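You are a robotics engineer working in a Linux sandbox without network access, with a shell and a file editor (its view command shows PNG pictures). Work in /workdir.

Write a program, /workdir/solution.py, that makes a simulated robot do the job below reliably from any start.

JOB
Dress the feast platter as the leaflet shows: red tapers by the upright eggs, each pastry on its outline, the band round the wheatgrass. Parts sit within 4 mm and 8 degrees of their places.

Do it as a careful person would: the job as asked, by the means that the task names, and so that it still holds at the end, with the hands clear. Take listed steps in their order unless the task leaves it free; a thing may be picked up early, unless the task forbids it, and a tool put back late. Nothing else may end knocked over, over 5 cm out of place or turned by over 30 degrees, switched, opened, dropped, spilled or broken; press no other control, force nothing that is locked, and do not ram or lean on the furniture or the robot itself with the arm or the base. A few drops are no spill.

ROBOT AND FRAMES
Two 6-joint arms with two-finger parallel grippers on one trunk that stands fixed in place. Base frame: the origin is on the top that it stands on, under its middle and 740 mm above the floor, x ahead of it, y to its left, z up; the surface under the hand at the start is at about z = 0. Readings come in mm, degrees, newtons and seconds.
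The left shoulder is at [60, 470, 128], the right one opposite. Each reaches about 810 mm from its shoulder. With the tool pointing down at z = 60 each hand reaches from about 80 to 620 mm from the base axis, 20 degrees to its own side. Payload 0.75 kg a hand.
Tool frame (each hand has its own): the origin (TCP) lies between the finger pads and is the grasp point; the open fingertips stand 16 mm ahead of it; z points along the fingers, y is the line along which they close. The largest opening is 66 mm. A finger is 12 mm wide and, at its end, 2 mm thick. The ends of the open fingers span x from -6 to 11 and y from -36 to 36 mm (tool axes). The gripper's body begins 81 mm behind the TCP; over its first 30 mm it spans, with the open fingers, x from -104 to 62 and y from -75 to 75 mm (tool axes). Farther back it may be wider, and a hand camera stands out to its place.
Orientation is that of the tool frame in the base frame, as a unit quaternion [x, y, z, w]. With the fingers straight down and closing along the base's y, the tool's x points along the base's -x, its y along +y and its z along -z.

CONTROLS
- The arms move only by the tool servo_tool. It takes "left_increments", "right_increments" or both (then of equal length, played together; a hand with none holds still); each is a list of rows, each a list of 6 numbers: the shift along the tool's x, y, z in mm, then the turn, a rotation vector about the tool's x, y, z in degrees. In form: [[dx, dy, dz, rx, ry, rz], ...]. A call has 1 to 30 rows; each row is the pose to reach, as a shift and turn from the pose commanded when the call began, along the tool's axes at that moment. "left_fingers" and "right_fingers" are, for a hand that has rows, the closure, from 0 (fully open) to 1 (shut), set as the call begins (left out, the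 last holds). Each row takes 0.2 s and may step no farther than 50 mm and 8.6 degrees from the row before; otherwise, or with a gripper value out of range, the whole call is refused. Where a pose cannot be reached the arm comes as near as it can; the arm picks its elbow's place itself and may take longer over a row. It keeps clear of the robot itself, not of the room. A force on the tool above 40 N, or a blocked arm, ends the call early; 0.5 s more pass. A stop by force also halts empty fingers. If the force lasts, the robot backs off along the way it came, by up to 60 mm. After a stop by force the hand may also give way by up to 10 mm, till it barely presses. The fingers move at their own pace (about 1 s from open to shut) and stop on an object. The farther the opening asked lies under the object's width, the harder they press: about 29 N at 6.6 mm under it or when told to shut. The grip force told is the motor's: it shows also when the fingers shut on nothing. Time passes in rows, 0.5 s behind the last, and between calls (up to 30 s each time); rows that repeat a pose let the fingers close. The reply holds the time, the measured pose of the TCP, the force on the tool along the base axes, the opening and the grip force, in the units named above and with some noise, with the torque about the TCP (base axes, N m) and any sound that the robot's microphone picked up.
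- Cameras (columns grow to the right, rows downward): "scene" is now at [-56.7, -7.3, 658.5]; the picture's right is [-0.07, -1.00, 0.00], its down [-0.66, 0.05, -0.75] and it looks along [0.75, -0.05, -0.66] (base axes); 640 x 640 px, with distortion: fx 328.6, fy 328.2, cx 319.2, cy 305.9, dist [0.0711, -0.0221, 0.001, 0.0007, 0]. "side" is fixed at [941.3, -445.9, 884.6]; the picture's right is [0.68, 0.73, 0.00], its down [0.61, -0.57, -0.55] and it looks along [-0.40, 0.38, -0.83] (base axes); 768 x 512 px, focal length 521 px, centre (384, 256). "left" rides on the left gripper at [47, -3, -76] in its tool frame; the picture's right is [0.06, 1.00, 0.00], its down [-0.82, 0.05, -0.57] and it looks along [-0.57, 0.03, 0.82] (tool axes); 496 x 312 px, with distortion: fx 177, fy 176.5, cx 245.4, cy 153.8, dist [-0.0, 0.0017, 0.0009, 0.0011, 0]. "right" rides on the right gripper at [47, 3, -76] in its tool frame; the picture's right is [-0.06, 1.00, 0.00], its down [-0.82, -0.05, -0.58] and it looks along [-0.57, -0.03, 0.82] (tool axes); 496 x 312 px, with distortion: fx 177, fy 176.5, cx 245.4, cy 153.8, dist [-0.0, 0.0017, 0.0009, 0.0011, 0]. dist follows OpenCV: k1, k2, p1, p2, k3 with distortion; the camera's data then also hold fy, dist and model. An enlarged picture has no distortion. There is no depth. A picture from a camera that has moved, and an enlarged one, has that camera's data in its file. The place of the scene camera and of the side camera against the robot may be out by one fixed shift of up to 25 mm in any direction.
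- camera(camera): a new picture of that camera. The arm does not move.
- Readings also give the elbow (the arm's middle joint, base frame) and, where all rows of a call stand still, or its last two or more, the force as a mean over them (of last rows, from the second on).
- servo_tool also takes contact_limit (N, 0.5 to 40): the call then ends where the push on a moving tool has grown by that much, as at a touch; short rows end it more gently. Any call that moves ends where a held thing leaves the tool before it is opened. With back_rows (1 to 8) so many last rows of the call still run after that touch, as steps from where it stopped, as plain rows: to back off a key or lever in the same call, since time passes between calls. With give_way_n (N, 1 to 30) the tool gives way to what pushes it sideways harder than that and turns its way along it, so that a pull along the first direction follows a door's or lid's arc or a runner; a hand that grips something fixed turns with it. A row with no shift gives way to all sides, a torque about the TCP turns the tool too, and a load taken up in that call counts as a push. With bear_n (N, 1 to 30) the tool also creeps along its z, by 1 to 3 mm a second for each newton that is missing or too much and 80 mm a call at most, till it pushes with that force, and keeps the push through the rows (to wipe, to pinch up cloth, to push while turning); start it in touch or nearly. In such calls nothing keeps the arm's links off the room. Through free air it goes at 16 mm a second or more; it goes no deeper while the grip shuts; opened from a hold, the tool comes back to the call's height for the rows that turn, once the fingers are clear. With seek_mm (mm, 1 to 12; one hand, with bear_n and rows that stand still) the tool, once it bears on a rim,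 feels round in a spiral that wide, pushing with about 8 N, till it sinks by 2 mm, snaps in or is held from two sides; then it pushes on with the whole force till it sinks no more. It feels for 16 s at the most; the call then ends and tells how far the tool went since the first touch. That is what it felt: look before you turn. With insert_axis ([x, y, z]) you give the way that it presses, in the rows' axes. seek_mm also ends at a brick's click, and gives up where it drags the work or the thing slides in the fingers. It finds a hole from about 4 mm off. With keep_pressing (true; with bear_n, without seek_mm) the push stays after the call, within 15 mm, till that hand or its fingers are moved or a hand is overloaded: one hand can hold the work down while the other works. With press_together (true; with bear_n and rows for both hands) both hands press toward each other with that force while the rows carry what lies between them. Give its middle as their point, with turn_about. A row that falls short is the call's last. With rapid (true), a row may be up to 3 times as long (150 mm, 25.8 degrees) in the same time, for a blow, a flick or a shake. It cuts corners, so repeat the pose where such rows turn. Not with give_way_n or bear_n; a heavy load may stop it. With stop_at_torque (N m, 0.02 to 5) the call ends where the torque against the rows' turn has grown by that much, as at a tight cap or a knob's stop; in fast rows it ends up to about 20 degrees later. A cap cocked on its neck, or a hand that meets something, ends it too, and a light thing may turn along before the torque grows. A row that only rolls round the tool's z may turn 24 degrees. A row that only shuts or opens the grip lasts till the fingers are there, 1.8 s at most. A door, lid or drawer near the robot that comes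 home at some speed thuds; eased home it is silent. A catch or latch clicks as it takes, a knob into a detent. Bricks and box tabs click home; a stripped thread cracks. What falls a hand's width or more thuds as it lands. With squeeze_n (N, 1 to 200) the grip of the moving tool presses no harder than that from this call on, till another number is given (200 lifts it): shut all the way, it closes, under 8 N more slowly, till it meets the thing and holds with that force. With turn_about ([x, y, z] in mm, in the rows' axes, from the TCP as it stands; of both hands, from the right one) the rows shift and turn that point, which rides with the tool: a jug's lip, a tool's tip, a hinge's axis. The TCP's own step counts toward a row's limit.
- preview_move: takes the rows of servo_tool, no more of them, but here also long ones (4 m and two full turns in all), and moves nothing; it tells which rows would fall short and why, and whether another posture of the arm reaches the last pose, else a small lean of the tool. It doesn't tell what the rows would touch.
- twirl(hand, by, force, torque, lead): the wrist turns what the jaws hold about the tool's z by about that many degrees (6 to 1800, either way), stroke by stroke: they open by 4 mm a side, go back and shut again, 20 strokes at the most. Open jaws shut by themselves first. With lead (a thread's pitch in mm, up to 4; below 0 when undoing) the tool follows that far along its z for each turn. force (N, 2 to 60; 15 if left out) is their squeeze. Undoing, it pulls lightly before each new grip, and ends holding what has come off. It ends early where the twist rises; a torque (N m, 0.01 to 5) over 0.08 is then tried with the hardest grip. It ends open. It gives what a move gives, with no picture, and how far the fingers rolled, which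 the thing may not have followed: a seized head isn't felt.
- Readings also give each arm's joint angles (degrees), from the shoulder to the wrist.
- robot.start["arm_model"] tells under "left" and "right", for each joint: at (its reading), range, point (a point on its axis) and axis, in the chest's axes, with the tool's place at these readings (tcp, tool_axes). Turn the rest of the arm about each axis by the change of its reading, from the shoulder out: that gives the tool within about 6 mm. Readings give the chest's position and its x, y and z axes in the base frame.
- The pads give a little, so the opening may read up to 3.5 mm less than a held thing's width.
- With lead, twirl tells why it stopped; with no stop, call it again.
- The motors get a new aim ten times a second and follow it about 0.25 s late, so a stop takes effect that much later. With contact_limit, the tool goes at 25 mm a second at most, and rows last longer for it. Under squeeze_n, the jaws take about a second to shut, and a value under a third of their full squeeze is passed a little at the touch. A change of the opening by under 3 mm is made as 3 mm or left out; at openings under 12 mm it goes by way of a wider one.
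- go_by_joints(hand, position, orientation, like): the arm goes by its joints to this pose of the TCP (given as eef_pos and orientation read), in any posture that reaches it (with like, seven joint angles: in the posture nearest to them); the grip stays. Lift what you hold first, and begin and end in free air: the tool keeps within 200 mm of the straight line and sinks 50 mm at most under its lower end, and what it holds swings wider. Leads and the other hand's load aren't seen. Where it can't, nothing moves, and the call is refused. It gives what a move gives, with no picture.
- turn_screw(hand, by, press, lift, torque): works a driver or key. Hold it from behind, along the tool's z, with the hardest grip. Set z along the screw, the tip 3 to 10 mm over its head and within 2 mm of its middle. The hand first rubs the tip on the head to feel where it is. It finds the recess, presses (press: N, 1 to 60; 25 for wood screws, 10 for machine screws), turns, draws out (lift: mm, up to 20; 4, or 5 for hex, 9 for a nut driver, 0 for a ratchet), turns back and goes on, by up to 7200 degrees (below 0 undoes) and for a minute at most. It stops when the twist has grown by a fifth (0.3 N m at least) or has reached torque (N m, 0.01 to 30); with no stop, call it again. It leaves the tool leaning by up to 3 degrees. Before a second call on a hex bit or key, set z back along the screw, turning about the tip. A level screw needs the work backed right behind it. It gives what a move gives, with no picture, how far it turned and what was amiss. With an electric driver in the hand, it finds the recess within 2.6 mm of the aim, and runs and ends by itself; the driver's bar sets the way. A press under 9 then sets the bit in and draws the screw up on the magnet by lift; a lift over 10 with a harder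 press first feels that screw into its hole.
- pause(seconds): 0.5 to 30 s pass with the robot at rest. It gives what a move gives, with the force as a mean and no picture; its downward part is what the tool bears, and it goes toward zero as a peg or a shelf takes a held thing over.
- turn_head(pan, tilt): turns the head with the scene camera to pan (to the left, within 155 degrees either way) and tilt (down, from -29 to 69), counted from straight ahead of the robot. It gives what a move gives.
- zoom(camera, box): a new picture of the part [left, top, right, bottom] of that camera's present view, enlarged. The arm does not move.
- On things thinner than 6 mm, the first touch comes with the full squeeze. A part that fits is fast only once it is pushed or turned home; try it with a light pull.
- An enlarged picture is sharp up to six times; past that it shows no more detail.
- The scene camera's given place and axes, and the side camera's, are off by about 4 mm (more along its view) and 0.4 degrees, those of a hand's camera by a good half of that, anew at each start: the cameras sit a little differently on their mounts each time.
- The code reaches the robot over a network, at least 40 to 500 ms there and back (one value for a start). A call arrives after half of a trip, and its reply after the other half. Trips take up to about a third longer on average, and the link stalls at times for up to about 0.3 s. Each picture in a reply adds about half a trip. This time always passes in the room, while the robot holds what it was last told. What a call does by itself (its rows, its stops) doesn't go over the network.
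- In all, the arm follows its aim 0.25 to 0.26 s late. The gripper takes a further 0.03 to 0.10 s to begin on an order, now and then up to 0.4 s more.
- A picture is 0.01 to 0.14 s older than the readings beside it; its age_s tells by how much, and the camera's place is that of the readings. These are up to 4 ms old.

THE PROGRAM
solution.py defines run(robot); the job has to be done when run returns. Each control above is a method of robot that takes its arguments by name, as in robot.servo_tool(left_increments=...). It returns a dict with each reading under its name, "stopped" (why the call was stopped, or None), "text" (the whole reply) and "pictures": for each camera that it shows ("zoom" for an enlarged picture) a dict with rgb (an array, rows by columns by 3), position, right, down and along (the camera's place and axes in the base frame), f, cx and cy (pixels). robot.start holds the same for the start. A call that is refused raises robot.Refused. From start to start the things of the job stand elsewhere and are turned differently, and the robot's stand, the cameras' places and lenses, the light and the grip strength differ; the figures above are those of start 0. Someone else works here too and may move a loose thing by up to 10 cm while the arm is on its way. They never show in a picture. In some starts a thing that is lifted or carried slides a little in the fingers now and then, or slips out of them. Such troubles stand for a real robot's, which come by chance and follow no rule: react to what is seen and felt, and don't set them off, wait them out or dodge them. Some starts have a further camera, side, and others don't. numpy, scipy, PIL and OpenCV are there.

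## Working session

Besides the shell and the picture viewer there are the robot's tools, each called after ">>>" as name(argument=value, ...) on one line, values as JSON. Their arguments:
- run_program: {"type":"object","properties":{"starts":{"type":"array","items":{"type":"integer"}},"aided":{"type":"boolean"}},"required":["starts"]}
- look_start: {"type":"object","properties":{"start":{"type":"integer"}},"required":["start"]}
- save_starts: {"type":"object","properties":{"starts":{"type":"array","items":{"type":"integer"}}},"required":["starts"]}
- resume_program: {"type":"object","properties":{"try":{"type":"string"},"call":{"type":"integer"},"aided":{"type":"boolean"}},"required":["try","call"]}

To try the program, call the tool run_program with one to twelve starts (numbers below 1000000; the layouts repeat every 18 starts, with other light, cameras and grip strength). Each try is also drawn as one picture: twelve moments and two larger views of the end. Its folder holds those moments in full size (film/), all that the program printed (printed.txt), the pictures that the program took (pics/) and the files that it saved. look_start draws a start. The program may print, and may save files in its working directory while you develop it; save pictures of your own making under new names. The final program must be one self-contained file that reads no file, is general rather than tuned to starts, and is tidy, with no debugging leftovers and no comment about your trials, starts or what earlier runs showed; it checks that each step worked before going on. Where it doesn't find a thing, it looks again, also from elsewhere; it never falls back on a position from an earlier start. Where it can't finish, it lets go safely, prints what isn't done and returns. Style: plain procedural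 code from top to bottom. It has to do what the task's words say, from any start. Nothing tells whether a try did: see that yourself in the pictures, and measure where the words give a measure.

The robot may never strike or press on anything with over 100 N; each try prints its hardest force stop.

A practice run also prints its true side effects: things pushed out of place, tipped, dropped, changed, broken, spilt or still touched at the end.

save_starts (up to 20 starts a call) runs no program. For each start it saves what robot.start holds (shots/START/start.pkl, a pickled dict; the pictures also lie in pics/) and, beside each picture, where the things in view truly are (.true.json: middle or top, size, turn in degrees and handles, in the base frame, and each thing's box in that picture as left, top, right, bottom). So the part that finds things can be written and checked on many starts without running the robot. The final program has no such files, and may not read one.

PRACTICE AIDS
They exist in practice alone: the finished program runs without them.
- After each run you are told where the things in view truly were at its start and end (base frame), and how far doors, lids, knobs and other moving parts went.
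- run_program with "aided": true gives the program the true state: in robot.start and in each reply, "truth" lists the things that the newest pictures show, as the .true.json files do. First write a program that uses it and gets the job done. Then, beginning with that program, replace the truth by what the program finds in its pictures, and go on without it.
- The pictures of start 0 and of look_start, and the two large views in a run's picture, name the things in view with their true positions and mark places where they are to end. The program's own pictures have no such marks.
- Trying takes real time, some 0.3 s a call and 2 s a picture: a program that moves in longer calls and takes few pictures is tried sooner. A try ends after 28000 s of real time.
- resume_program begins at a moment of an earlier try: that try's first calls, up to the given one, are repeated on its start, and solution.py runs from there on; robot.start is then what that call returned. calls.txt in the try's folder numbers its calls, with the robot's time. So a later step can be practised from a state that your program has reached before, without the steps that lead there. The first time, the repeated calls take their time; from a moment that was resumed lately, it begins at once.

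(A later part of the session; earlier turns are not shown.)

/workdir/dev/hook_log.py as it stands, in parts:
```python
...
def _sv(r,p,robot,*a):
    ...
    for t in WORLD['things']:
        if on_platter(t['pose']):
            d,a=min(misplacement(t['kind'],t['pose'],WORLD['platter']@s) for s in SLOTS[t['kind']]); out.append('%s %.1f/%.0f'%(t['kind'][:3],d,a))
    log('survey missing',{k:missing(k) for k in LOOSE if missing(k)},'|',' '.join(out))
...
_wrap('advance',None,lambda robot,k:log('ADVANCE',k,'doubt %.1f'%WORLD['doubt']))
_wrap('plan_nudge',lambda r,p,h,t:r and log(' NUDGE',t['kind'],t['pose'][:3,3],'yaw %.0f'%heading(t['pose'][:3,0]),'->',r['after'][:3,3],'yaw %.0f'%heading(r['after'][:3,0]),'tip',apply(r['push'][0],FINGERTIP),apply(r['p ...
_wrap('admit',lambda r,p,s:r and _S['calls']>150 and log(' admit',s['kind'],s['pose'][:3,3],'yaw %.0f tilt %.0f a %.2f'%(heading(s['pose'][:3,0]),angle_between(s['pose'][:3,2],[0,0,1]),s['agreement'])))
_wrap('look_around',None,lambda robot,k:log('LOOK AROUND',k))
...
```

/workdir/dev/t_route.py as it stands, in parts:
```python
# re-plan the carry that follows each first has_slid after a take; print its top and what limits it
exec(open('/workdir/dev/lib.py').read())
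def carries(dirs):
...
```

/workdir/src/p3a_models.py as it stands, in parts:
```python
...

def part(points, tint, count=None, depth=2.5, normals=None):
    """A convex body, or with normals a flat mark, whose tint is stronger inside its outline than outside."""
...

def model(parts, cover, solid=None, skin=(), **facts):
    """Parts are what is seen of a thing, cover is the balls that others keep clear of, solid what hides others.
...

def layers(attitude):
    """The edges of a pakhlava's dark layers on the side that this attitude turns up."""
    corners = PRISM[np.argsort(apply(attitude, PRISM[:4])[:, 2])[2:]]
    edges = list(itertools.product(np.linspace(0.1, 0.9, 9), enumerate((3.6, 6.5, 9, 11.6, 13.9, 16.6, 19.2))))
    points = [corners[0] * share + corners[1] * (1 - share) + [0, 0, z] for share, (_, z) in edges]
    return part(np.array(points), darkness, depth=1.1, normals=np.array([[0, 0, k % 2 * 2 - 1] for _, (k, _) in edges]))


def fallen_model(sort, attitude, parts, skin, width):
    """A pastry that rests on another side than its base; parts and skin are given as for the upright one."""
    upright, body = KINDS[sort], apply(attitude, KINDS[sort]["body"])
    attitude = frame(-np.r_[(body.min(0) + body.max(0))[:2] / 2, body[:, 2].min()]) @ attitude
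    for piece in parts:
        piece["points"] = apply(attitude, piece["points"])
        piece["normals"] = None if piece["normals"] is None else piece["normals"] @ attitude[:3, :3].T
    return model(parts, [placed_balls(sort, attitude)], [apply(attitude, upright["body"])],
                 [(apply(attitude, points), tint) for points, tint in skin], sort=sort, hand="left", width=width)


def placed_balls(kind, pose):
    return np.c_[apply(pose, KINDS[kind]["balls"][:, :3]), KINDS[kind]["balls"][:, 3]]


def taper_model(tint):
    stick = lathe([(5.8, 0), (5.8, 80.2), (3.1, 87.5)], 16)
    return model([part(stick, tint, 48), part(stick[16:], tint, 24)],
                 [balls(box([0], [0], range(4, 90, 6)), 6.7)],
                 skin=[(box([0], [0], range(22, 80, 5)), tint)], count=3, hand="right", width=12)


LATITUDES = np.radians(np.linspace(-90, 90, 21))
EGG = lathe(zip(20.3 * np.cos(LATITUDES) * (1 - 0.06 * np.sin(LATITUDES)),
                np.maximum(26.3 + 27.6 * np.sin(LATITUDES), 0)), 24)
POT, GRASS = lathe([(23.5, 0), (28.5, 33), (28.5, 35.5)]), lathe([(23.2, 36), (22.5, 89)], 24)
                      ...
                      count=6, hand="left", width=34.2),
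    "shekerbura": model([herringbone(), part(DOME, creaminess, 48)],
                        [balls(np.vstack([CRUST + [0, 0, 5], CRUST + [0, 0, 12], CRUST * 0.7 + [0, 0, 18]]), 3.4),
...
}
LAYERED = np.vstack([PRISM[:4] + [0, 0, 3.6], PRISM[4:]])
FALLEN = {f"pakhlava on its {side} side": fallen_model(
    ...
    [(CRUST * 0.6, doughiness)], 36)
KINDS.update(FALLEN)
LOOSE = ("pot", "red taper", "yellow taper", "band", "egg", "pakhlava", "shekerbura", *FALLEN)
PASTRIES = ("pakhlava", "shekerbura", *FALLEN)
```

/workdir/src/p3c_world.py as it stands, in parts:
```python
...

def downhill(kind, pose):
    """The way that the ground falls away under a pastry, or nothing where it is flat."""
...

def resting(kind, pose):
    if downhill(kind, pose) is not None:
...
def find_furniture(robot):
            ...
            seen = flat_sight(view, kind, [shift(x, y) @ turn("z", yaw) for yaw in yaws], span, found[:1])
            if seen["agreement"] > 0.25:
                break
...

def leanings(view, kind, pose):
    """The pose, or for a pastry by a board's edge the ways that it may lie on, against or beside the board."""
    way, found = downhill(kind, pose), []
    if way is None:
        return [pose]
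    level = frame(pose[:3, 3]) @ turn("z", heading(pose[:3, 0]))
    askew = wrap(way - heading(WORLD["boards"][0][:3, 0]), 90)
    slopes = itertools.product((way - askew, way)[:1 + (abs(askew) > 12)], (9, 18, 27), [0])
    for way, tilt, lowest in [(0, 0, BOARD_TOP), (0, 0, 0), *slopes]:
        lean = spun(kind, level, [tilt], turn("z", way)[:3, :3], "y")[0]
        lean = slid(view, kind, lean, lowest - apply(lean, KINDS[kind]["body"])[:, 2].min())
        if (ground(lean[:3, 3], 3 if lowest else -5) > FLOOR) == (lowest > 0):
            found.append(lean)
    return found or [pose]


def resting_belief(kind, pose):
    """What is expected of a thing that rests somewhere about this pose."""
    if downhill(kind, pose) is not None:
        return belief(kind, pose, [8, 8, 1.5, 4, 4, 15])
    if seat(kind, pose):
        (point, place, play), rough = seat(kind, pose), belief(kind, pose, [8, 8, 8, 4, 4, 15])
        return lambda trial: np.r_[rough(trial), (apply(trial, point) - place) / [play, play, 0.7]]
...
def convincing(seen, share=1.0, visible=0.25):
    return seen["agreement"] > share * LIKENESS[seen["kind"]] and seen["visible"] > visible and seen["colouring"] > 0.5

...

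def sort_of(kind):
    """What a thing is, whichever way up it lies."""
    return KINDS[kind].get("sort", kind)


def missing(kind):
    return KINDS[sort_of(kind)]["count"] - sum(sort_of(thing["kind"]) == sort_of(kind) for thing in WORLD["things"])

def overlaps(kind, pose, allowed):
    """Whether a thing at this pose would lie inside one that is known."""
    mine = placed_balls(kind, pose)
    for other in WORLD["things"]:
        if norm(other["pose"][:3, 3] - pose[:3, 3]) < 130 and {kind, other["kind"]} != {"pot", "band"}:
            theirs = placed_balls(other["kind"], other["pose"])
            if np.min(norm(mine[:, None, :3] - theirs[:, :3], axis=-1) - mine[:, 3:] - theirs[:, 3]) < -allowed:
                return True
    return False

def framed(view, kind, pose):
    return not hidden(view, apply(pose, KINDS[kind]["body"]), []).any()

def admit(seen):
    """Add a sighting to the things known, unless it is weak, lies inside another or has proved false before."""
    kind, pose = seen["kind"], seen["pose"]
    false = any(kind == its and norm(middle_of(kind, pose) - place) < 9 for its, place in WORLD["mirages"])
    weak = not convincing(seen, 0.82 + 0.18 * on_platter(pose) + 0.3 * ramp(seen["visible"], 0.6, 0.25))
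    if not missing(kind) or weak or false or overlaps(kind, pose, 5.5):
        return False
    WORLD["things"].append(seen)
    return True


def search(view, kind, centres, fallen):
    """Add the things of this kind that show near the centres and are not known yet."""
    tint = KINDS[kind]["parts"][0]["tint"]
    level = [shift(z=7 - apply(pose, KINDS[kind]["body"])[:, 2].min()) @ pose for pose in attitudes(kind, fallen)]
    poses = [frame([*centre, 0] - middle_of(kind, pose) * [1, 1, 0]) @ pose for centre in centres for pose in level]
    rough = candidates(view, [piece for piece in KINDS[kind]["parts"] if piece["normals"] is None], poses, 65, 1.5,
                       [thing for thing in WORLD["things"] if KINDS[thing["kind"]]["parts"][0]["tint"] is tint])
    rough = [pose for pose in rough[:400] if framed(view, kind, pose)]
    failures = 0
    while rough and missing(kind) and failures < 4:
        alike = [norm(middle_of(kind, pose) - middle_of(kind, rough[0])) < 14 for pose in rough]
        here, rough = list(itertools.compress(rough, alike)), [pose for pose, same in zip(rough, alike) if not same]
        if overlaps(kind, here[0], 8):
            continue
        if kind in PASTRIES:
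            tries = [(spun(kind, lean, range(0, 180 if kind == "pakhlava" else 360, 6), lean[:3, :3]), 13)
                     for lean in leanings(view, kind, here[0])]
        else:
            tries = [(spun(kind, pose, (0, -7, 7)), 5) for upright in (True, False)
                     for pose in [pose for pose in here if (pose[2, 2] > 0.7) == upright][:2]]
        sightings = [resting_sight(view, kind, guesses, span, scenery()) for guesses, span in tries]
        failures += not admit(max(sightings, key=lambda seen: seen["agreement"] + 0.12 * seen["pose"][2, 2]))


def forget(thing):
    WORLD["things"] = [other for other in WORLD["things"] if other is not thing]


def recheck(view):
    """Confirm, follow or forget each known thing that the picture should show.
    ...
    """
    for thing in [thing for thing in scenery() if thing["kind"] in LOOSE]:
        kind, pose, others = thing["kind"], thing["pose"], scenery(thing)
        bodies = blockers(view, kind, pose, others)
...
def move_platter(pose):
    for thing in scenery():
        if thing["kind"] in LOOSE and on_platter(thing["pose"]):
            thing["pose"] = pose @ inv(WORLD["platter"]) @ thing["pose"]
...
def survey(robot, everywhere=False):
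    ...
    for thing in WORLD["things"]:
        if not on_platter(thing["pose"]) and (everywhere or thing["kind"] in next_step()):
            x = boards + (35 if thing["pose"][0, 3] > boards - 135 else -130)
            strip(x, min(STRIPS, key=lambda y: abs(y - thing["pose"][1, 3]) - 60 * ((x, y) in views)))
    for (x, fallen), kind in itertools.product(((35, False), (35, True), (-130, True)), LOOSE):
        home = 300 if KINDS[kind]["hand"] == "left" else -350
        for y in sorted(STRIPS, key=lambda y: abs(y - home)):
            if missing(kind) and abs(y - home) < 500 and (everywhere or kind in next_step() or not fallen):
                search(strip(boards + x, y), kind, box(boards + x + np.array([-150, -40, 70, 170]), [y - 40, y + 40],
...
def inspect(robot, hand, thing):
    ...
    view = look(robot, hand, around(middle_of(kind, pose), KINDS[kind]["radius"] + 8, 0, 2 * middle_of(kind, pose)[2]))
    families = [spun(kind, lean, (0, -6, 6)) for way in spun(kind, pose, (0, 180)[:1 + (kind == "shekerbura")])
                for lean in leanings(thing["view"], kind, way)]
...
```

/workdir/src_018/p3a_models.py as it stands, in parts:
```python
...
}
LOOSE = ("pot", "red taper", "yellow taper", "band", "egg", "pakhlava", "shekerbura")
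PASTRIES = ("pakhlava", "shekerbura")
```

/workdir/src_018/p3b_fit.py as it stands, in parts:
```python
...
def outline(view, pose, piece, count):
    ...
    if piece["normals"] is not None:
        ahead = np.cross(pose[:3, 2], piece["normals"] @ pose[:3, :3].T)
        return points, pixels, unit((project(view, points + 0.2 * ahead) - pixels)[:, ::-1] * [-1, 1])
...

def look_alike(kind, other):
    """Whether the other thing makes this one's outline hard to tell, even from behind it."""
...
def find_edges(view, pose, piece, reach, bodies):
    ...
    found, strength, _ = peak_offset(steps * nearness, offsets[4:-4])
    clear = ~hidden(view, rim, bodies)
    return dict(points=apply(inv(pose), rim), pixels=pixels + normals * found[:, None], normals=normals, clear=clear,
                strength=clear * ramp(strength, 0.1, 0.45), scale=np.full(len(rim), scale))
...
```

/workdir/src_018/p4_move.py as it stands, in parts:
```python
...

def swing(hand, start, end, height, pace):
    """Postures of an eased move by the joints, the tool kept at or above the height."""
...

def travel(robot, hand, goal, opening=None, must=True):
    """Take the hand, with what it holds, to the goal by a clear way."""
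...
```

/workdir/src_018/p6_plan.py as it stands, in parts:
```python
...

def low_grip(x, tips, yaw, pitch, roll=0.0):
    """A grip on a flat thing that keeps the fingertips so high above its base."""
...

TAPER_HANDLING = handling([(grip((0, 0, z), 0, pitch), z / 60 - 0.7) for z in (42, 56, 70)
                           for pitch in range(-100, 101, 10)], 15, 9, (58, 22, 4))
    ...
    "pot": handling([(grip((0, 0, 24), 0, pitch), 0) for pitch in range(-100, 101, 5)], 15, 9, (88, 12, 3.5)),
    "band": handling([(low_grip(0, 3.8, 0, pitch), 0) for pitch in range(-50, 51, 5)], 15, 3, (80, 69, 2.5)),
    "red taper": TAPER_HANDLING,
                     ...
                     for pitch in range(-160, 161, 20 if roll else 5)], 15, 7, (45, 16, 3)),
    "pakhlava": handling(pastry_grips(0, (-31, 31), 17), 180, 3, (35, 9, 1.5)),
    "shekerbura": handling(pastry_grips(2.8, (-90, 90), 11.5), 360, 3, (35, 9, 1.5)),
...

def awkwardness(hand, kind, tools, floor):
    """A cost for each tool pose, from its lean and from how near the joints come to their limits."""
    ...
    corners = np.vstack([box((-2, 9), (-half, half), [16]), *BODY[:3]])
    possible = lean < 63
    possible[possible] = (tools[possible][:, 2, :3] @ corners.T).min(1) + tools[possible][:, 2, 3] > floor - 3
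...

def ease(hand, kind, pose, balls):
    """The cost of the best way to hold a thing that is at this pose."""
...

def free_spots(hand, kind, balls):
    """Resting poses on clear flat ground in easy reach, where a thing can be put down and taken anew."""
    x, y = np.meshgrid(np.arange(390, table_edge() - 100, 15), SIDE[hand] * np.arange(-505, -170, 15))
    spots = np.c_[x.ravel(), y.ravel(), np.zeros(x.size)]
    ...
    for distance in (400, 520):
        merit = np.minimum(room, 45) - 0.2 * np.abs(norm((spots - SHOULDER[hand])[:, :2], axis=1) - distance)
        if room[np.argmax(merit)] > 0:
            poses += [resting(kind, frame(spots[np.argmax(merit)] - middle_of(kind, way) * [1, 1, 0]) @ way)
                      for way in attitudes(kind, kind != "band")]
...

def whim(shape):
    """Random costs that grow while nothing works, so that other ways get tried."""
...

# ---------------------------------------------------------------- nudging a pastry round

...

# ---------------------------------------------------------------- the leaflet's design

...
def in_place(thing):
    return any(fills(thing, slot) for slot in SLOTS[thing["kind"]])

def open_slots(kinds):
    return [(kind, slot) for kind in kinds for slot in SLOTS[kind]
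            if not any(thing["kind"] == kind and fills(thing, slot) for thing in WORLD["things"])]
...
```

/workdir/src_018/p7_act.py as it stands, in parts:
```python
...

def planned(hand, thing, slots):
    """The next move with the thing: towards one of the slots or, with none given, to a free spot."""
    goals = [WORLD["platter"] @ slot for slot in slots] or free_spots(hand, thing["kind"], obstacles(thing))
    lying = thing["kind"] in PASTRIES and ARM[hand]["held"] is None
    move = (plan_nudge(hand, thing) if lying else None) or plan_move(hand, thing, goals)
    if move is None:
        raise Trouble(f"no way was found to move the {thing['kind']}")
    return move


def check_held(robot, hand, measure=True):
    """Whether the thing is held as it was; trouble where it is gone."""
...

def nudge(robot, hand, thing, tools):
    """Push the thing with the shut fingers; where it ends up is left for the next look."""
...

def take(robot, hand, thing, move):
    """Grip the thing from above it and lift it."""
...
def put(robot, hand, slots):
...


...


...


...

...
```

View /tmp/o.png

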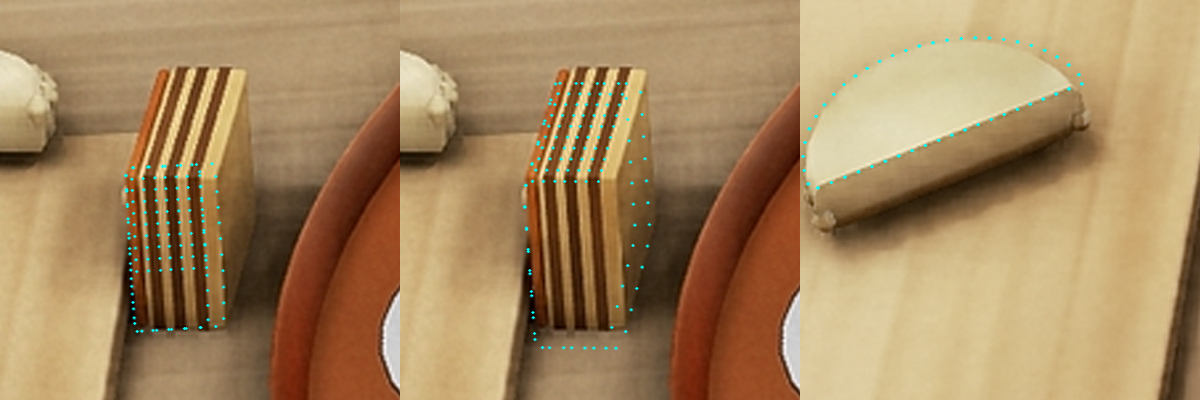

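```bash
cd /workdir && cat > /tmp/e.py <<'E'
exec(open('/workdir/dev/ed.py').read())
M='src/p3a_models.py'; F='src/p3b_fit.py'; W='src/p3c_world.py'; V='src/p4_move.py'; P='src/p6_plan.py'; A='src/p7_act.py'
between(M,'def part(','def model(','''def part(points, tint, count=None, depth=2.5, normals=None, facing=(0, 0, 1)):
    """A convex body, or with normals a flat mark, whose tint is stronger inside its outline than outside."""
    return dict(points=points, tint=tint, count=count or len(points), depth=depth, normals=normals, facing=facing)


''')
between(M,'def layers(','def placed_balls(','''def layers(attitude):
    """The edges of a pakhlava's dark layers, on the sides that this attitude turns up."""
    edges, parts = list(itertools.product(range(-15, 16, 6), enumerate((3.6, 6.5, 9, 11.6, 13.9, 16.6, 19.2)))), []
    normals = np.array([attitude[:3, 2] * (k % 2 * 2 - 1) for _, (k, _) in edges])
    for middle, facing in zip(*edge_points(PRISM[:4], 38)):
        points = [middle + np.cross([0, 0, run], facing) + [0, 0, z] for run, (_, z) in edges]
        if apply(attitude, facing)[2] > 0:
            parts.append(part(apply(attitude, points), darkness, None, 1.1, normals, apply(attitude, facing)))
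    return parts


def fallen_model(sort, attitude, parts, skin, width, tumbles):
    """A pastry that rests on another side than its base, with the turns about x after which it falls upright."""
    body = apply(attitude, KINDS[sort]["body"])
    origin = np.r_[(body.min(0) + body.max(0))[:2] / 2, body[:, 2].min()]
    return model([dict(piece, points=piece["points"] - origin) for piece in parts],
                 [placed_balls(sort, frame(-origin) @ attitude)], [body - origin],
                 [(points - origin, tint) for points, tint in skin], sort=sort, hand="left", width=width, tumbles=tumbles)


def tipped_pakhlava(attitude):
    layered = apply(attitude, np.vstack([PRISM[:4] + [0, 0, 3.6], PRISM[4:]]))
    parts = [part(layered, bakedness, 32), part(apply(attitude, PRISM), creaminess, 32), *layers(attitude)]
    return fallen_model("pakhlava", attitude, parts, [], 20.5, [-47])


def upturned_shekerbura(attitude):
    base = apply(attitude, HALF_DISC * 0.95)
    parts = [part(base, creaminess, 48), part(base, lightness, 48)]
    return fallen_model("shekerbura", attitude, parts, [(base * 0.6, doughiness)], 36, [-116, 116])


''')
between(M,'LAYERED =','KINDS.update','''FALLEN = {"pakhlava on its left side": tipped_pakhlava(turn("x", 90) @ turn("z", 31.2)),
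          "pakhlava on its right side": tipped_pakhlava(turn("x", 90) @ turn("z", -31.2)),
          "upturned shekerbura": upturned_shekerbura(turn("x", 180) @ turn("y", -1.8))}
''')
sub(M,'''"pakhlava", "shekerbura", *FALLEN)
PASTRIES''','''"pakhlava", "shekerbura")
PASTRIES''')
sub(F,'''np.cross(pose[:3, 2], piece["normals"] @ pose[:3, :3].T)''','''np.cross(piece["facing"], piece["normals"]) @ pose[:3, :3].T''')
sub(F,'''    clear = ~hidden(view, rim, bodies)
    return dict(points''','''    shown = piece["normals"] is None or unit(view["pose"][:3, 3] - rim) @ pose[:3, :3] @ piece["facing"] > 0.15
    clear = ~hidden(view, rim, bodies) & shown
    return dict(points''')
sub(W,'''def sort_of(kind):
    """What a thing is, whichever way up it lies."""
    return KINDS[kind].get("sort", kind)


''','')
sub(F,'''def look_alike(''','''def sort_of(kind):
    """What a thing is, whichever way up it lies."""
    return KINDS[kind].get("sort", kind)


def look_alike(''')
between(W,'def downhill(','def resting(','''def sunk_in(kind, pose, others):
    """How deep a thing at this pose would lie in each of the balls."""
    mine = placed_balls(kind, pose)
    return np.max(mine[:, 3:] + others[:, 3] - norm(mine[:, None, :3] - others[:, :3], axis=-1), 0)


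def downhill(kind, pose):
    """The way that a pastry slopes off a board's edge or off another thing, or nothing where it lies flat."""
    if kind not in PASTRIES:
        return None
    ring, place = circle(38, 0, 36), pose[:3, 3]
    heights = ground(ring + place)
    if np.ptp(heights) > 5:
        return heading(-heights @ ring)
    props = near(obstacles(*[thing for thing in WORLD["things"] if norm(thing["pose"][:3, 3] - place) < 20]),
                 place[None], 40)
    props = props[sunk_in(kind, shift(*place[:2], heights.max()) @ turn("z", heading(pose[:3, 0])), props) > 4]
    return heading(place - props[:, :3].mean(0)) if len(props) else None


''')
between(W,'def leanings(','def resting_belief(','''def leanings(view, kind, pose):
    """The pose, or for a pastry by a board's edge or on another thing the ways that it may lie there."""
    way, found = downhill(kind, pose), []
    if way is None:
        return [pose]
    level = frame(pose[:3, 3]) @ turn("z", heading(pose[:3, 0]))
    heights, askew = ground(pose[:3, 3] + circle(38, 0, 36)), wrap(way - heading(WORLD["boards"][0][:3, 0]), 90)
    if np.ptp(heights) > 5:
        slopes = itertools.product((way - askew, way)[:1 + (abs(askew) > 12)], (9, 18, 27), [0])
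        slopes = [(0, 0, BOARD_TOP), (0, 0, 0), *slopes]
    else:
        lowest = float(ground(pose[:3, 3] + apply(turn("z", way), [20, 0, 0])))
        slopes = [(0, 0, lowest), *itertools.product((way - 25, way + 25), (14, 27, 40), [lowest])]
    for way, tilt, lowest in slopes:
        lean = spun(kind, level, [tilt], turn("z", way)[:3, :3], "y")[0]
        lean = slid(view, kind, lean, lowest - apply(lean, KINDS[kind]["body"])[:, 2].min())
        if (ground(lean[:3, 3], 3 if lowest > FLOOR else -5) > FLOOR) == (lowest > FLOOR):
            found.append(lean)
    return found or [pose]


''')
between(W,'def overlaps(','def framed(','''def overlaps(kind, pose, allowed):
    """Whether a thing at this pose would lie inside one that is known."""
    return any(sunk_in(kind, pose, placed_balls(other["kind"], other["pose"])).max() > allowed
               for other in WORLD["things"]
               if norm(other["pose"][:3, 3] - pose[:3, 3]) < 130 and {kind, other["kind"]} != {"pot", "band"})


''')
between(W,'def admit(','def forget(','''def admit(seen):
    """Add a sighting to the things known, unless it is weak, lies where nothing can or has proved false before."""
    kind, pose = seen["kind"], seen["pose"]
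    false = any(kind == its and norm(middle_of(kind, pose) - place) < 9 for its, place in WORLD["mirages"])
    weak = not convincing(seen, 0.82 + 0.18 * on_platter(pose) + 0.3 * ramp(seen["visible"], 0.6, 0.25))
    beyond = middle_of(kind, pose)[0] > table_edge() + 15 or abs(pose[1, 3]) > 620
    if not missing(kind) or weak or false or beyond or overlaps(kind, pose, 5.5):
        return False
    WORLD["things"].append(seen)
    return True


def rough_poses(view, kind, centres, fallen):
    """Where near the centres the picture roughly resembles a thing of this kind; best first."""
    tint = KINDS[kind]["parts"][0]["tint"]
    level = [shift(z=7 - apply(pose, KINDS[kind]["body"])[:, 2].min()) @ pose for pose in attitudes(kind, fallen)]
    poses = [frame([*centre, 0] - middle_of(kind, pose) * [1, 1, 0]) @ pose for centre in centres for pose in level]
    rough = candidates(view, [piece for piece in KINDS[kind]["parts"] if piece["normals"] is None], poses, 65, 1.5,
                       [thing for thing in WORLD["things"] if KINDS[thing["kind"]]["parts"][0]["tint"] is tint])
    return [pose for pose in rough[:400] if framed(view, kind, pose)]


def search(view, kind, centres, fallen):
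    """Add the things of this kind that show near the centres and are not known yet."""
    forms = [kind] + [form for form in FALLEN if fallen and WORLD["doubt"] >= 1 and sort_of(form) == kind]
    for form in forms:
        rough, failures = rough_poses(view, form, centres, fallen) if missing(kind) else [], 0
        while rough and missing(kind) and failures < (4 if form == kind else 2):
            alike = [norm(middle_of(form, pose) - middle_of(form, rough[0])) < 14 for pose in rough]
            here, rough = list(itertools.compress(rough, alike)), [pose for pose, same in zip(rough, alike) if not same]
            if overlaps(form, here[0], 8 if len(forms) == 1 else 16):
                continue
            if kind in PASTRIES:
                tries = [(its, spun(its, lean, range(0, 180 if its == "pakhlava" else 360, 6), lean[:3, :3]), 13)
                         for its in forms for lean in leanings(view, its, slid_to(view, its, form, here[0]))]
            else:
                tries = [(kind, spun(kind, pose, (0, -7, 7)), 5) for upright in (True, False)
                         for pose in [pose for pose in here if (pose[2, 2] > 0.7) == upright][:2]]
            sightings = [resting_sight(view, *trial, scenery()) for trial in tries]
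            failures += not admit(max(sightings, key=lambda seen: merit_of(seen)))


''')
sub(W,'''slid_to(view, its, form, here[0])''','here[0]')
sub(W,'''key=lambda seen: merit_of(seen)))''','''key=lambda seen: seen["agreement"] + 0.12 * seen["pose"][2, 2]
                                      - LIKENESS[seen["kind"]]))''')
sub(W,'''    for thing in [thing for thing in scenery() if thing["kind"] in LOOSE]:
        kind, pose, others''','''    for thing in [thing for thing in scenery() if sort_of(thing["kind"]) in LOOSE]:
        kind, pose, others''')
sub(W,'''        if thing["kind"] in LOOSE and on_platter(thing["pose"]):''','''        if sort_of(thing["kind"]) in LOOSE and on_platter(thing["pose"]):''')
sub(W,'''(everywhere or thing["kind"] in next_step()):''','''(everywhere or sort_of(thing["kind"]) in next_step()):''')
sub(W,'''itertools.product(((35, False), (35, True), (-130, True)), LOOSE):''','''itertools.product(((35, False), (-130, False), (35, True), (-130, True)), LOOSE):''')
sub(W,'''(everywhere or kind in next_step() or not fallen):''','''(everywhere or kind in next_step() or x > 0 and not fallen):''')
sub(W,'''    families = [spun(kind, lean, (0, -6, 6)) for way in spun(kind, pose, (0, 180)[:1 + (kind == "shekerbura")])''','''    families = [spun(kind, lean, (0, -6, 6)) for way in spun(kind, pose, (0, 180)[:1 + (kind in PASTRIES[1:])])''')
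# ---- routes
between(V,'def swing(','def travel(','''def swing(hand, start, end, height, pace, bow):
    """Postures of an eased move by the joints, the tool kept at or above the height and bowed to one side."""
    a, b = joints_for(hand, start), joints_for(hand, end)
    steps = tool_at(hand, a + (b - a) * np.linspace(0, 1, 9)[:, None])
    steps = np.array([to_row(inv(p) @ q) for p, q in zip(steps, steps[1:])])
    count = 1 + int(11 * max(norm(steps[:, :3], axis=1).max() / pace, norm(steps[:, 3:], axis=1).max() / 7.5)
                    + 2 * abs(bow) / pace)
    shares, aside = np.arange(1, count + 1) / count, bow * unit(np.cross([0, 0, 1], end[:3, 3] - start[:3, 3]))
    path = []
    for share in shares - 0.06 * np.sin(2 * np.pi * shares):
        plain = a + (b - a) * share
        bowed = frame(aside * np.sin(np.pi * share ** 1.5)) @ tool_at(hand, plain)
        raised = joints_for(hand, lifted(hand, bowed, height))
        path.append(allowed(raised if np.abs(raised - plain).max() < 40 else plain))
    return path


def route(hand, goal, opening, balls, load):
    """Up, across and down to the goal, no higher than needed; nothing where no way is clear.

    A load goes round things rather than over them.
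    """
    start, pace = tool(hand), 40 if load is None else 30
    ends = min(room_at(hand, q, opening, balls, load) for q in (ARM[hand]["q"], joints_for(hand, goal)))
    ways = itertools.product(np.arange(min(start[2, 3], goal[2, 3]), 330, 12), (12, 7),
                             [0] if load is None else (0, -35, 35, -70, 70, -105, 105))
    for height, needed, bow in sorted(ways, key=lambda way: way[0] - (12 if load is None else 4) * way[1] + abs(way[2]) / 6):
        above, over = lifted(hand, start, height), lifted(hand, goal, height)
        rise = line(hand, start, above, 20) if height > start[2, 3] + 1 else []
        across = swing(hand, above, over, height, pace, bow)
        sink = line(hand, over, goal, 15) if height > goal[2, 3] + 1 else []
        corners = [ARM[hand]["q"], *rise][-1:] + across
        finer = [(a + b) / 2 for a, b in zip(corners, across)] + across
        if (np.abs(np.diff(corners, axis=0)).max() < (16 if bow else 90)
                and all(room_at(hand, q, opening, balls, load) > needed for q in finer)
                and all(room_at(hand, q, opening, balls, load) > min(ends - 2, 4) for q in rise + sink)):
            return rise + rise[-1:] + across + across[-1:] * bool(sink) + sink
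    return None


''')
# ---- grips
between(P,'def low_grip(','TAPER_HANDLING =','''def low_grips(place, yaws, tips, roll=0, cost=0.0, opening=44):
    """Grips on a flat thing, with their costs, that keep the fingertips so high above its base."""
    grips = []
    for yaw, pitch, roll in itertools.product(yaws, range(-60, 61, 5), range(-roll, roll + 1, 5)):
        dip = np.abs([np.cos(np.radians(pitch)), *np.sin(np.radians([pitch, roll]))]) @ [4, 6, opening / 2]
        grips.append((grip((*place, tips + dip), yaw, pitch, roll), cost + (roll / 9) ** 2))
    return grips


def skewed_grips(skews, roll):
    """Grips on a shekerbura that are not square to its straight side."""
    return [one for skew in skews for one in low_grips((2.8 - skew ** 2 / 310, skew * abs(skew) / 515), (skew - 90, skew + 90),
                                                       4, roll, 2 + (skew / 22) ** 2, 44 + abs(skew) / 4)]


def handling(grips, symmetry, squeeze=3, heights=(35, 9, 1.5)):
    """Grips with their costs, the turns that leave the thing looking the same, and the squeeze in newtons.

    The heights over its place are those at which it is carried, lined up and let go.
    """
    return dict(grips=np.array([pose for pose, _ in grips]), costs=np.array([cost for _, cost in grips], float),
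                spins=turn("z", np.arange(0, 360, symmetry)), squeeze=squeeze, rise=heights[0], stops=heights[1:])


''')
sub(P,'''handling([(low_grip(0, 3.8, 0, pitch), 0) for pitch in range(-50, 51, 5)], 15, 3''','''handling(low_grips((0, 0), [0], 3.8)[2:-2], 15, 3''')
between(P,'''    "pakhlava": handling(''','def awkwardness(','''    "pakhlava": handling(low_grips((0, 0), (-31, 31), 4.2, 20) + low_grips((0, 0), (-31, 31), 8.5, 10, 1)
                         + low_grips((0, 0), (-45, 45), 4.2, 15, 3), 180),
    "shekerbura": handling(low_grips((2.8, 0), (-90, 90), 4, 20) + low_grips((2.8, 0), (-90, 90), 8.5, 0, 1)
                           + skewed_grips((-30, -15, 15, 30), 10), 360),
    "upturned shekerbura": handling(low_grips((2.8, 0), (-90, 90), 11, 10), 360, heights=(35, 2)),
    **dict.fromkeys(list(FALLEN)[:2], handling(low_grips((0, 0), (0, 180), 23.5, 5), 360, heights=(35, 2))),
}
PINCHES = {"pakhlava": handling(low_grips((0, 0), (-59, 59), 4, 20, 0, 58)
                                + low_grips((0, 0), (-71, 71), 4, 20, 1, 64), 180),
           "shekerbura": handling(skewed_grips((-60, -45, 45, 60), 15), 360)}


''')
sub(P,'possible = lean < 63','possible = lean < (76 if kind in FALLEN else 63)')
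between(P,'def ease(','def free_spots(','''def best_grip(hand, kind, pose, balls, way):
    """The cost, tool pose and opening of the best of these grips on a thing that is at this pose."""
    tools = pose @ way["spins"] @ way["grips"][:, None]
    cost = awkwardness(hand, kind, tools, ground(pose[:3, 3], -20)) + way["costs"][:, None]
    best = (np.inf, None, None)
    for k in np.argsort(cost, axis=None)[:80]:
        if cost.flat[k] + 0.3 < best[0]:
            penalty, opening = crowding(hand, kind, pose, tools.reshape(-1, 4, 4)[k], balls)
            best = min(best, (cost.flat[k] + penalty, tools.reshape(-1, 4, 4)[k], opening), key=lambda one: one[0])
    return best


def ease(hand, kind, pose, balls):
    return best_grip(hand, kind, pose, balls, HANDLING[kind])[0]


''')
sub(P,'np.arange(390, table_edge() - 100, 15)','np.arange(255, table_edge() - 100, 15)')
sub(P,'''axis=1) - distance)
        if room''','''axis=1) - distance)
        merit -= 10 * (spots[:, 0] < 380) + 99 * (room <= 0)
        if room''')
sub(P,'''def whim(shape):''','''def tumbles(kind, spots):
    """Poses over the spots from which a fallen pastry drops onto its base."""
    poses = [pose for spot in spots for pose in spun(kind, spot, KINDS[kind]["tumbles"], spot[:3, :3], "x")]
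    return [shift(z=gap - height_over_ground(kind, pose)) @ pose for pose in poses
            for gap in (0, 8)[:len(KINDS[kind]["tumbles"])]]


def whim(shape):''')
between(P,'# ---------------------------------------------------------------- nudging','# ---------------------------------------------------------------- the leaflet','''def plan_pinch(hand, thing):
    """A skewed squeeze that turns a pastry which cannot be lifted as it lies, if there is one."""
    kind, pose = thing["kind"], thing["pose"]
    if kind not in PINCHES or ARM[hand]["held"] is thing or pose[0, 3] > table_edge() - 10:
        return None
    way = dict(PINCHES[kind], costs=PINCHES[kind]["costs"] + whim(len(PINCHES[kind]["costs"])))
    cost, tool_pose, opening = best_grip(hand, kind, pose, obstacles(thing), way)
    return dict(take=tool_pose, opening=opening) if cost < np.inf else None


''')
sub(P,'''for slot in SLOTS[thing["kind"]])''','''for slot in SLOTS.get(thing["kind"], ()))''')
sub(P,'''for kind in kinds for slot in SLOTS[kind]''','''for kind in kinds for slot in SLOTS.get(kind, ())''')
# ---- acting
between(A,'def planned(','def check_held(','''def planned(hand, thing, slots):
    """The next move with the thing: towards one of the slots or, with none given, to a free spot."""
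    kind = thing["kind"]
    goals = [WORLD["platter"] @ slot for slot in slots] or free_spots(hand, kind, obstacles(thing))
    move = plan_move(hand, thing, tumbles(kind, goals) if kind in FALLEN else goals) or plan_pinch(hand, thing)
    if move is None:
        raise Trouble(f"no way was found to move the {kind}")
    return move


''')
between(A,'def nudge(','def take(','''def pinch(robot, hand, thing, move):
    """Turn a pastry by a squeeze and draw it back from the table's edge; the next look tells where it is then."""
    descend(robot, hand, move["take"], 35)
    forget(thing)
    fingers(robot, {hand: 0}, 3, rows=10)
    back = line(hand, tool(hand), shift(x=-12) @ move["take"], 4)
    if all(room_at(hand, q, move["opening"], obstacles()) > 1 for q in back):
        drive(robot, {hand: back}, free=False)
    fingers(robot, {hand: move["opening"]}, rows=7)
    glide(robot, {hand: within_reach(hand, shift(z=35) @ tool(hand))})


''')
sub(A,'''None
    glide(robot, {hand: within_reach(hand, shift(z=way["rise"]) @ tool(hand))})''','''None
    if thing["kind"] in FALLEN:
        forget(thing)
        glide(robot, {hand: within_reach(hand, tool(hand) @ shift(z=-35))}, 5)
    glide(robot, {hand: within_reach(hand, shift(z=way["rise"]) @ tool(hand))})''')
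sub(A,'''    if "push" in move:
        nudge(robot, hand, thing, move["push"])
    else:
        take(robot, hand, thing, move)
        put(robot, hand, slots)
''','''    if "put" in move:
        take(robot, hand, thing, move)
        put(robot, hand, slots)
    else:
        pinch(robot, hand, thing, move)
''')
between(A,'def choices_of(','def park(','''def choices_of(kinds):
    """The things that could fill an open slot, each with either hand, easiest first."""
    things = [thing for thing in WORLD["things"] if sort_of(thing["kind"]) in kinds and not in_place(thing)]
    choices = [(min(ease(hand, thing["kind"], thing["pose"], obstacles(thing)), 12) + 3 * thing.get("tries", 0)
                + 20 * (hand != KINDS[kinds[0]]["hand"]) + 30 * (thing["pose"][1, 3] * SIDE[hand] > 120)
                + 4 * (thing["kind"] in FALLEN), hand, thing)
               for thing in things if open_slots([sort_of(thing["kind"])]) for hand in HANDS]
    return [choice[1:] for choice in sorted(choices, key=lambda choice: choice[0])]


def advance(robot, kinds):
    """Put one more thing of these kinds in its place, or turn the platter so that one can be."""
    astray = [thing for thing in WORLD["things"] if on_platter(thing["pose"]) and not in_place(thing)]
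    if astray and WORLD["doubt"] < 4:
        clear_platter(robot, astray[0])
        return
    wanted = open_slots(kinds)[0][0]
    if not choices_of(kinds) and WORLD["doubt"] > 1.5:
        WORLD["mirages"] = [mirage for mirage in WORLD["mirages"] if sort_of(mirage[0]) != wanted]
        look_around(robot, wanted)
    choices = choices_of(kinds)
    if not choices:
        raise Trouble(f"the {wanted} was not found")
    hand, thing = choices[0]
    things = [other for its_hand, other in choices if its_hand == hand and other.get("tries", 0) <= thing.get("tries", 0)]
    slots = [] if thing["kind"] in FALLEN else open_slots({other["kind"] for other in things})
    if slots:
        if bring_round(robot, hand, slots):
            return
        costs = slot_costs(hand, slots, 0)
        kind = slots[np.argmin(costs)][0]
        thing = next(other for other in things if other["kind"] == kind)
        slots = [slot for (its, slot), cost in zip(slots, costs) if its == kind and cost <= max(EASY, costs.min())]
    thing["tries"] = thing.get("tries", 0) + 1
    if thing["tries"] > 3:
        distrust(thing)
    transfer(robot, hand, thing, slots)
    thing["tries"] = 0


''')
sub(W,'''def recheck(view):''','''def distrust(thing):
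    """Forget the thing, and do not take what shows there for it again."""
    forget(thing)
    WORLD["mirages"].append((thing["kind"], middle_of(thing["kind"], thing["pose"])))
    raise Trouble(f"the {thing['kind']} is not as it seemed")


def recheck(view):''')
sub(W,'''        forget(thing)
        WORLD["mirages"].append((kind, middle_of(kind, pose)))
        raise Trouble(f"the {kind} is no longer where it was")
''','''        distrust(thing)
''')
sub(A,'''def work(robot):''','''def work(robot):''')
H='dev/hook_log.py'
between(H,"_wrap('plan_nudge'","_wrap('admit'","""_wrap('pinch',None,lambda robot,h,t,m:log(' PINCH',t['kind'],t['pose'][:3,3],'yaw %.0f tilt %.0f'%(heading(t['pose'][:3,0]),angle_between(t['pose'][:3,2],[0,0,1])),'axis %.0f lean %.0f open %.0f'%(heading(m['take'][:3,1]),_lean(m['take']),m['opening'])))
""")
sub(H,"        if on_platter(t['pose']):\n","        if on_platter(t['pose']) and t['kind'] in SLOTS:\n")
sub('dev/brief.sh','NUDGE','PINCH|DROP')
E
python3 /tmp/e.py && cat > /tmp/a.py <<'E'
exec(open('/workdir/dev/lib.py').read())
ims=[]
for path,c,kind in (('runs/017_start12/rec0840_survey.pkl',(594,148,17),'pakhlava'),('runs/017_start16/rec0825_survey.pkl',(575,221,20),'shekerbura')):
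    r=replay(path); c=np.array(c,float); print(kind,missing(kind),WORLD['doubt'])
    _admit=globals().get('_admit',admit)
    def admit(s):
        ok=_admit(s); print('  ',s['kind'],s['pose'][:3,3],'yaw %.0f tilt %.0f a %.2f vis %.2f col %.2f'%(heading(s['pose'][:3,0]),angle_between(s['pose'][:3,2],[0,0,1]),s['agreement'],s['visible'],s['colouring']),ok) if s['agreement']>.25 else 0; return ok
    t0=time.time(); survey(None,True); print(time.time()-t0); t=WORLD['things'][-1]
    ims.append(show(t['view'],[t],c,50,400))
    t0=time.time(); m=planned('left',t,[]); print(m['cost'],m['opening'],m['release'],[angle_between(m[k][:3,2],[0,0,-1]) for k in ('take','put')],m['goal'][:3,3],time.time()-t0)
cv2.imwrite('/tmp/o.png',np.hstack(ims))
E
python3 /tmp/a.py
```

```text
pakhlava 1 1
   pakhlava [523.8  22.3   5.7] yaw 150 tilt 2 a 0.31 vis 0.62 col 0.00 False
   pakhlava [590.1 -88.1   5. ] yaw -157 tilt 0 a 0.38 vis 0.52 col 0.00 False
   pakhlava [587.1 -82.   18.6] yaw 171 tilt 43 a 0.38 vis 0.63 col 0.87 False
   pakhlava [369.4 -43.9  19.5] yaw 126 tilt 27 a 0.95 vis 0.01 col 1.00 False
   pakhlava [ 415.5 -132.8    5.1] yaw 119 tilt 2 a 0.35 vis 0.74 col 0.05 False
   pakhlava [589.7 -88.5   5.1] yaw -157 tilt 1 a 0.43 vis 0.59 col 0.00 False
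   pakhlava [ 556.4 -129.4    5.5] yaw 19 tilt 1 a 0.35 vis 0.31 col 0.02 False
   pakhlava [588.5 -81.4  18.1] yaw -140 tilt 43 a 0.40 vis 0.53 col 0.93 False
   pakhlava [597.9 150.7   3.1] yaw -23 tilt 9 a 0.25 vis 1.00 col 0.38 False
   pakhlava [523.   22.1   5.6] yaw 150 tilt 2 a 0.29 vis 0.67 col 0.00 False
   pakhlava [382.  -55.2   5. ] yaw -82 tilt 0 a 0.67 vis 0.02 col 1.00 False
   pakhlava [390.1  -2.2  14. ] yaw 125 tilt 27 a 0.31 vis 0.22 col 0.14 False
   pakhlava [589.6 -88.3   5.1] yaw -157 tilt 1 a 0.41 vis 0.55 col 0.00 False
   pakhlava [ 415.2 -133.     5.1] yaw 119 tilt 2 a 0.38 vis 0.73 col 0.04 False
   pakhlava [ 556.  -128.7    5.2] yaw 16 tilt 0 a 0.36 vis 0.32 col 0.00 False
   pakhlava on its left side [743.7 310.5   0. ] yaw -89 tilt 0 a 0.27 vis 0.66 col 1.00 False
   pakhlava on its left side [760. 355.   0.] yaw -91 tilt 0 a 0.25 vis 0.72 col 1.00 False
   pakhlava on its right side [660.8 308.2   4.7] yaw -4 tilt 26 a 0.39 vis 0.61 col 1.00 False
   pakhlava on its left side [678.1 312.8   0. ] yaw -180 tilt 0 a 0.30 vis 0.54 col 1.00 False
   pakhlava on its left side [661.  307.8   4.8] yaw 176 tilt 27 a 0.40 vis 0.61 col 1.00 False
   pakhlava on its left side [594.7 149.6  -0. ] yaw -7 tilt 0 a 0.61 vis 1.00 col 1.00 True
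52.659502267837524
[(np.float64(1.1), np.float64(0.308641975308642)), (np.float64(1.9), np.float64(0.308641975308642))] 50.5 50.5 [np.float64(25.360116455256975), np.float64(47.66083460562507)] [423.2 307.1  17.5] 0.4512903690338135
shekerbura 1 2
   shekerbura [424.4 472.7   9. ] yaw -9 tilt 16 a 0.31 vis 1.00 col 0.74 False
   shekerbura [399.9 601.7  -0.1] yaw -12 tilt 3 a 0.30 vis 1.00 col 1.00 False
   shekerbura [588.    9.3  21.6] yaw 87 tilt 30 a 0.27 vis 0.66 col 0.00 False
   shekerbura [603.1 -18.9  18.7] yaw 129 tilt 29 a 0.57 vis 0.52 col 0.26 False
   shekerbura [611.6  -1.6   5. ] yaw 133 tilt 0 a 0.28 vis 0.44 col 0.08 False
   shekerbura [691.  -38.6   9.8] yaw 17 tilt 15 a 0.30 vis 0.99 col 0.55 False
   shekerbura [420.2 466.8   0. ] yaw -13 tilt 1 a 0.29 vis 1.00 col 1.00 False
   shekerbura [385.8 589.4  19.7] yaw -78 tilt 40 a 0.33 vis 1.00 col 0.92 False
   shekerbura [587.2  -6.4   5. ] yaw 89 tilt 0 a 0.25 vis 0.46 col 0.00 False
   shekerbura [573.2 -10.8  18.1] yaw 137 tilt 40 a 0.45 vis 0.34 col 0.03 False
   shekerbura [595.1  -6.1  15.2] yaw 165 tilt 27 a 0.28 vis 0.57 col 0.15 False
   upturned shekerbura [364.  451.1   5.4] yaw 87 tilt 14 a 0.39 vis 1.00 col 0.97 True
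63.267109394073486Traceback (most recent call last):
  File "/tmp/a.py", line 10, in <module>
    t0=time.time(); m=planned('left',t,[]); print(m['cost'],m['opening'],m['release'],[angle_between(m[k][:3,2],[0,0,-1]) for k in ('take','put')],m['goal'][:3,3],time.time()-t0)
                      ~~~~~~~^^^^^^^^^^^^^
  File "SRC", line 1799, in planned
Trouble: no way was found to move the upturned shekerbura
```

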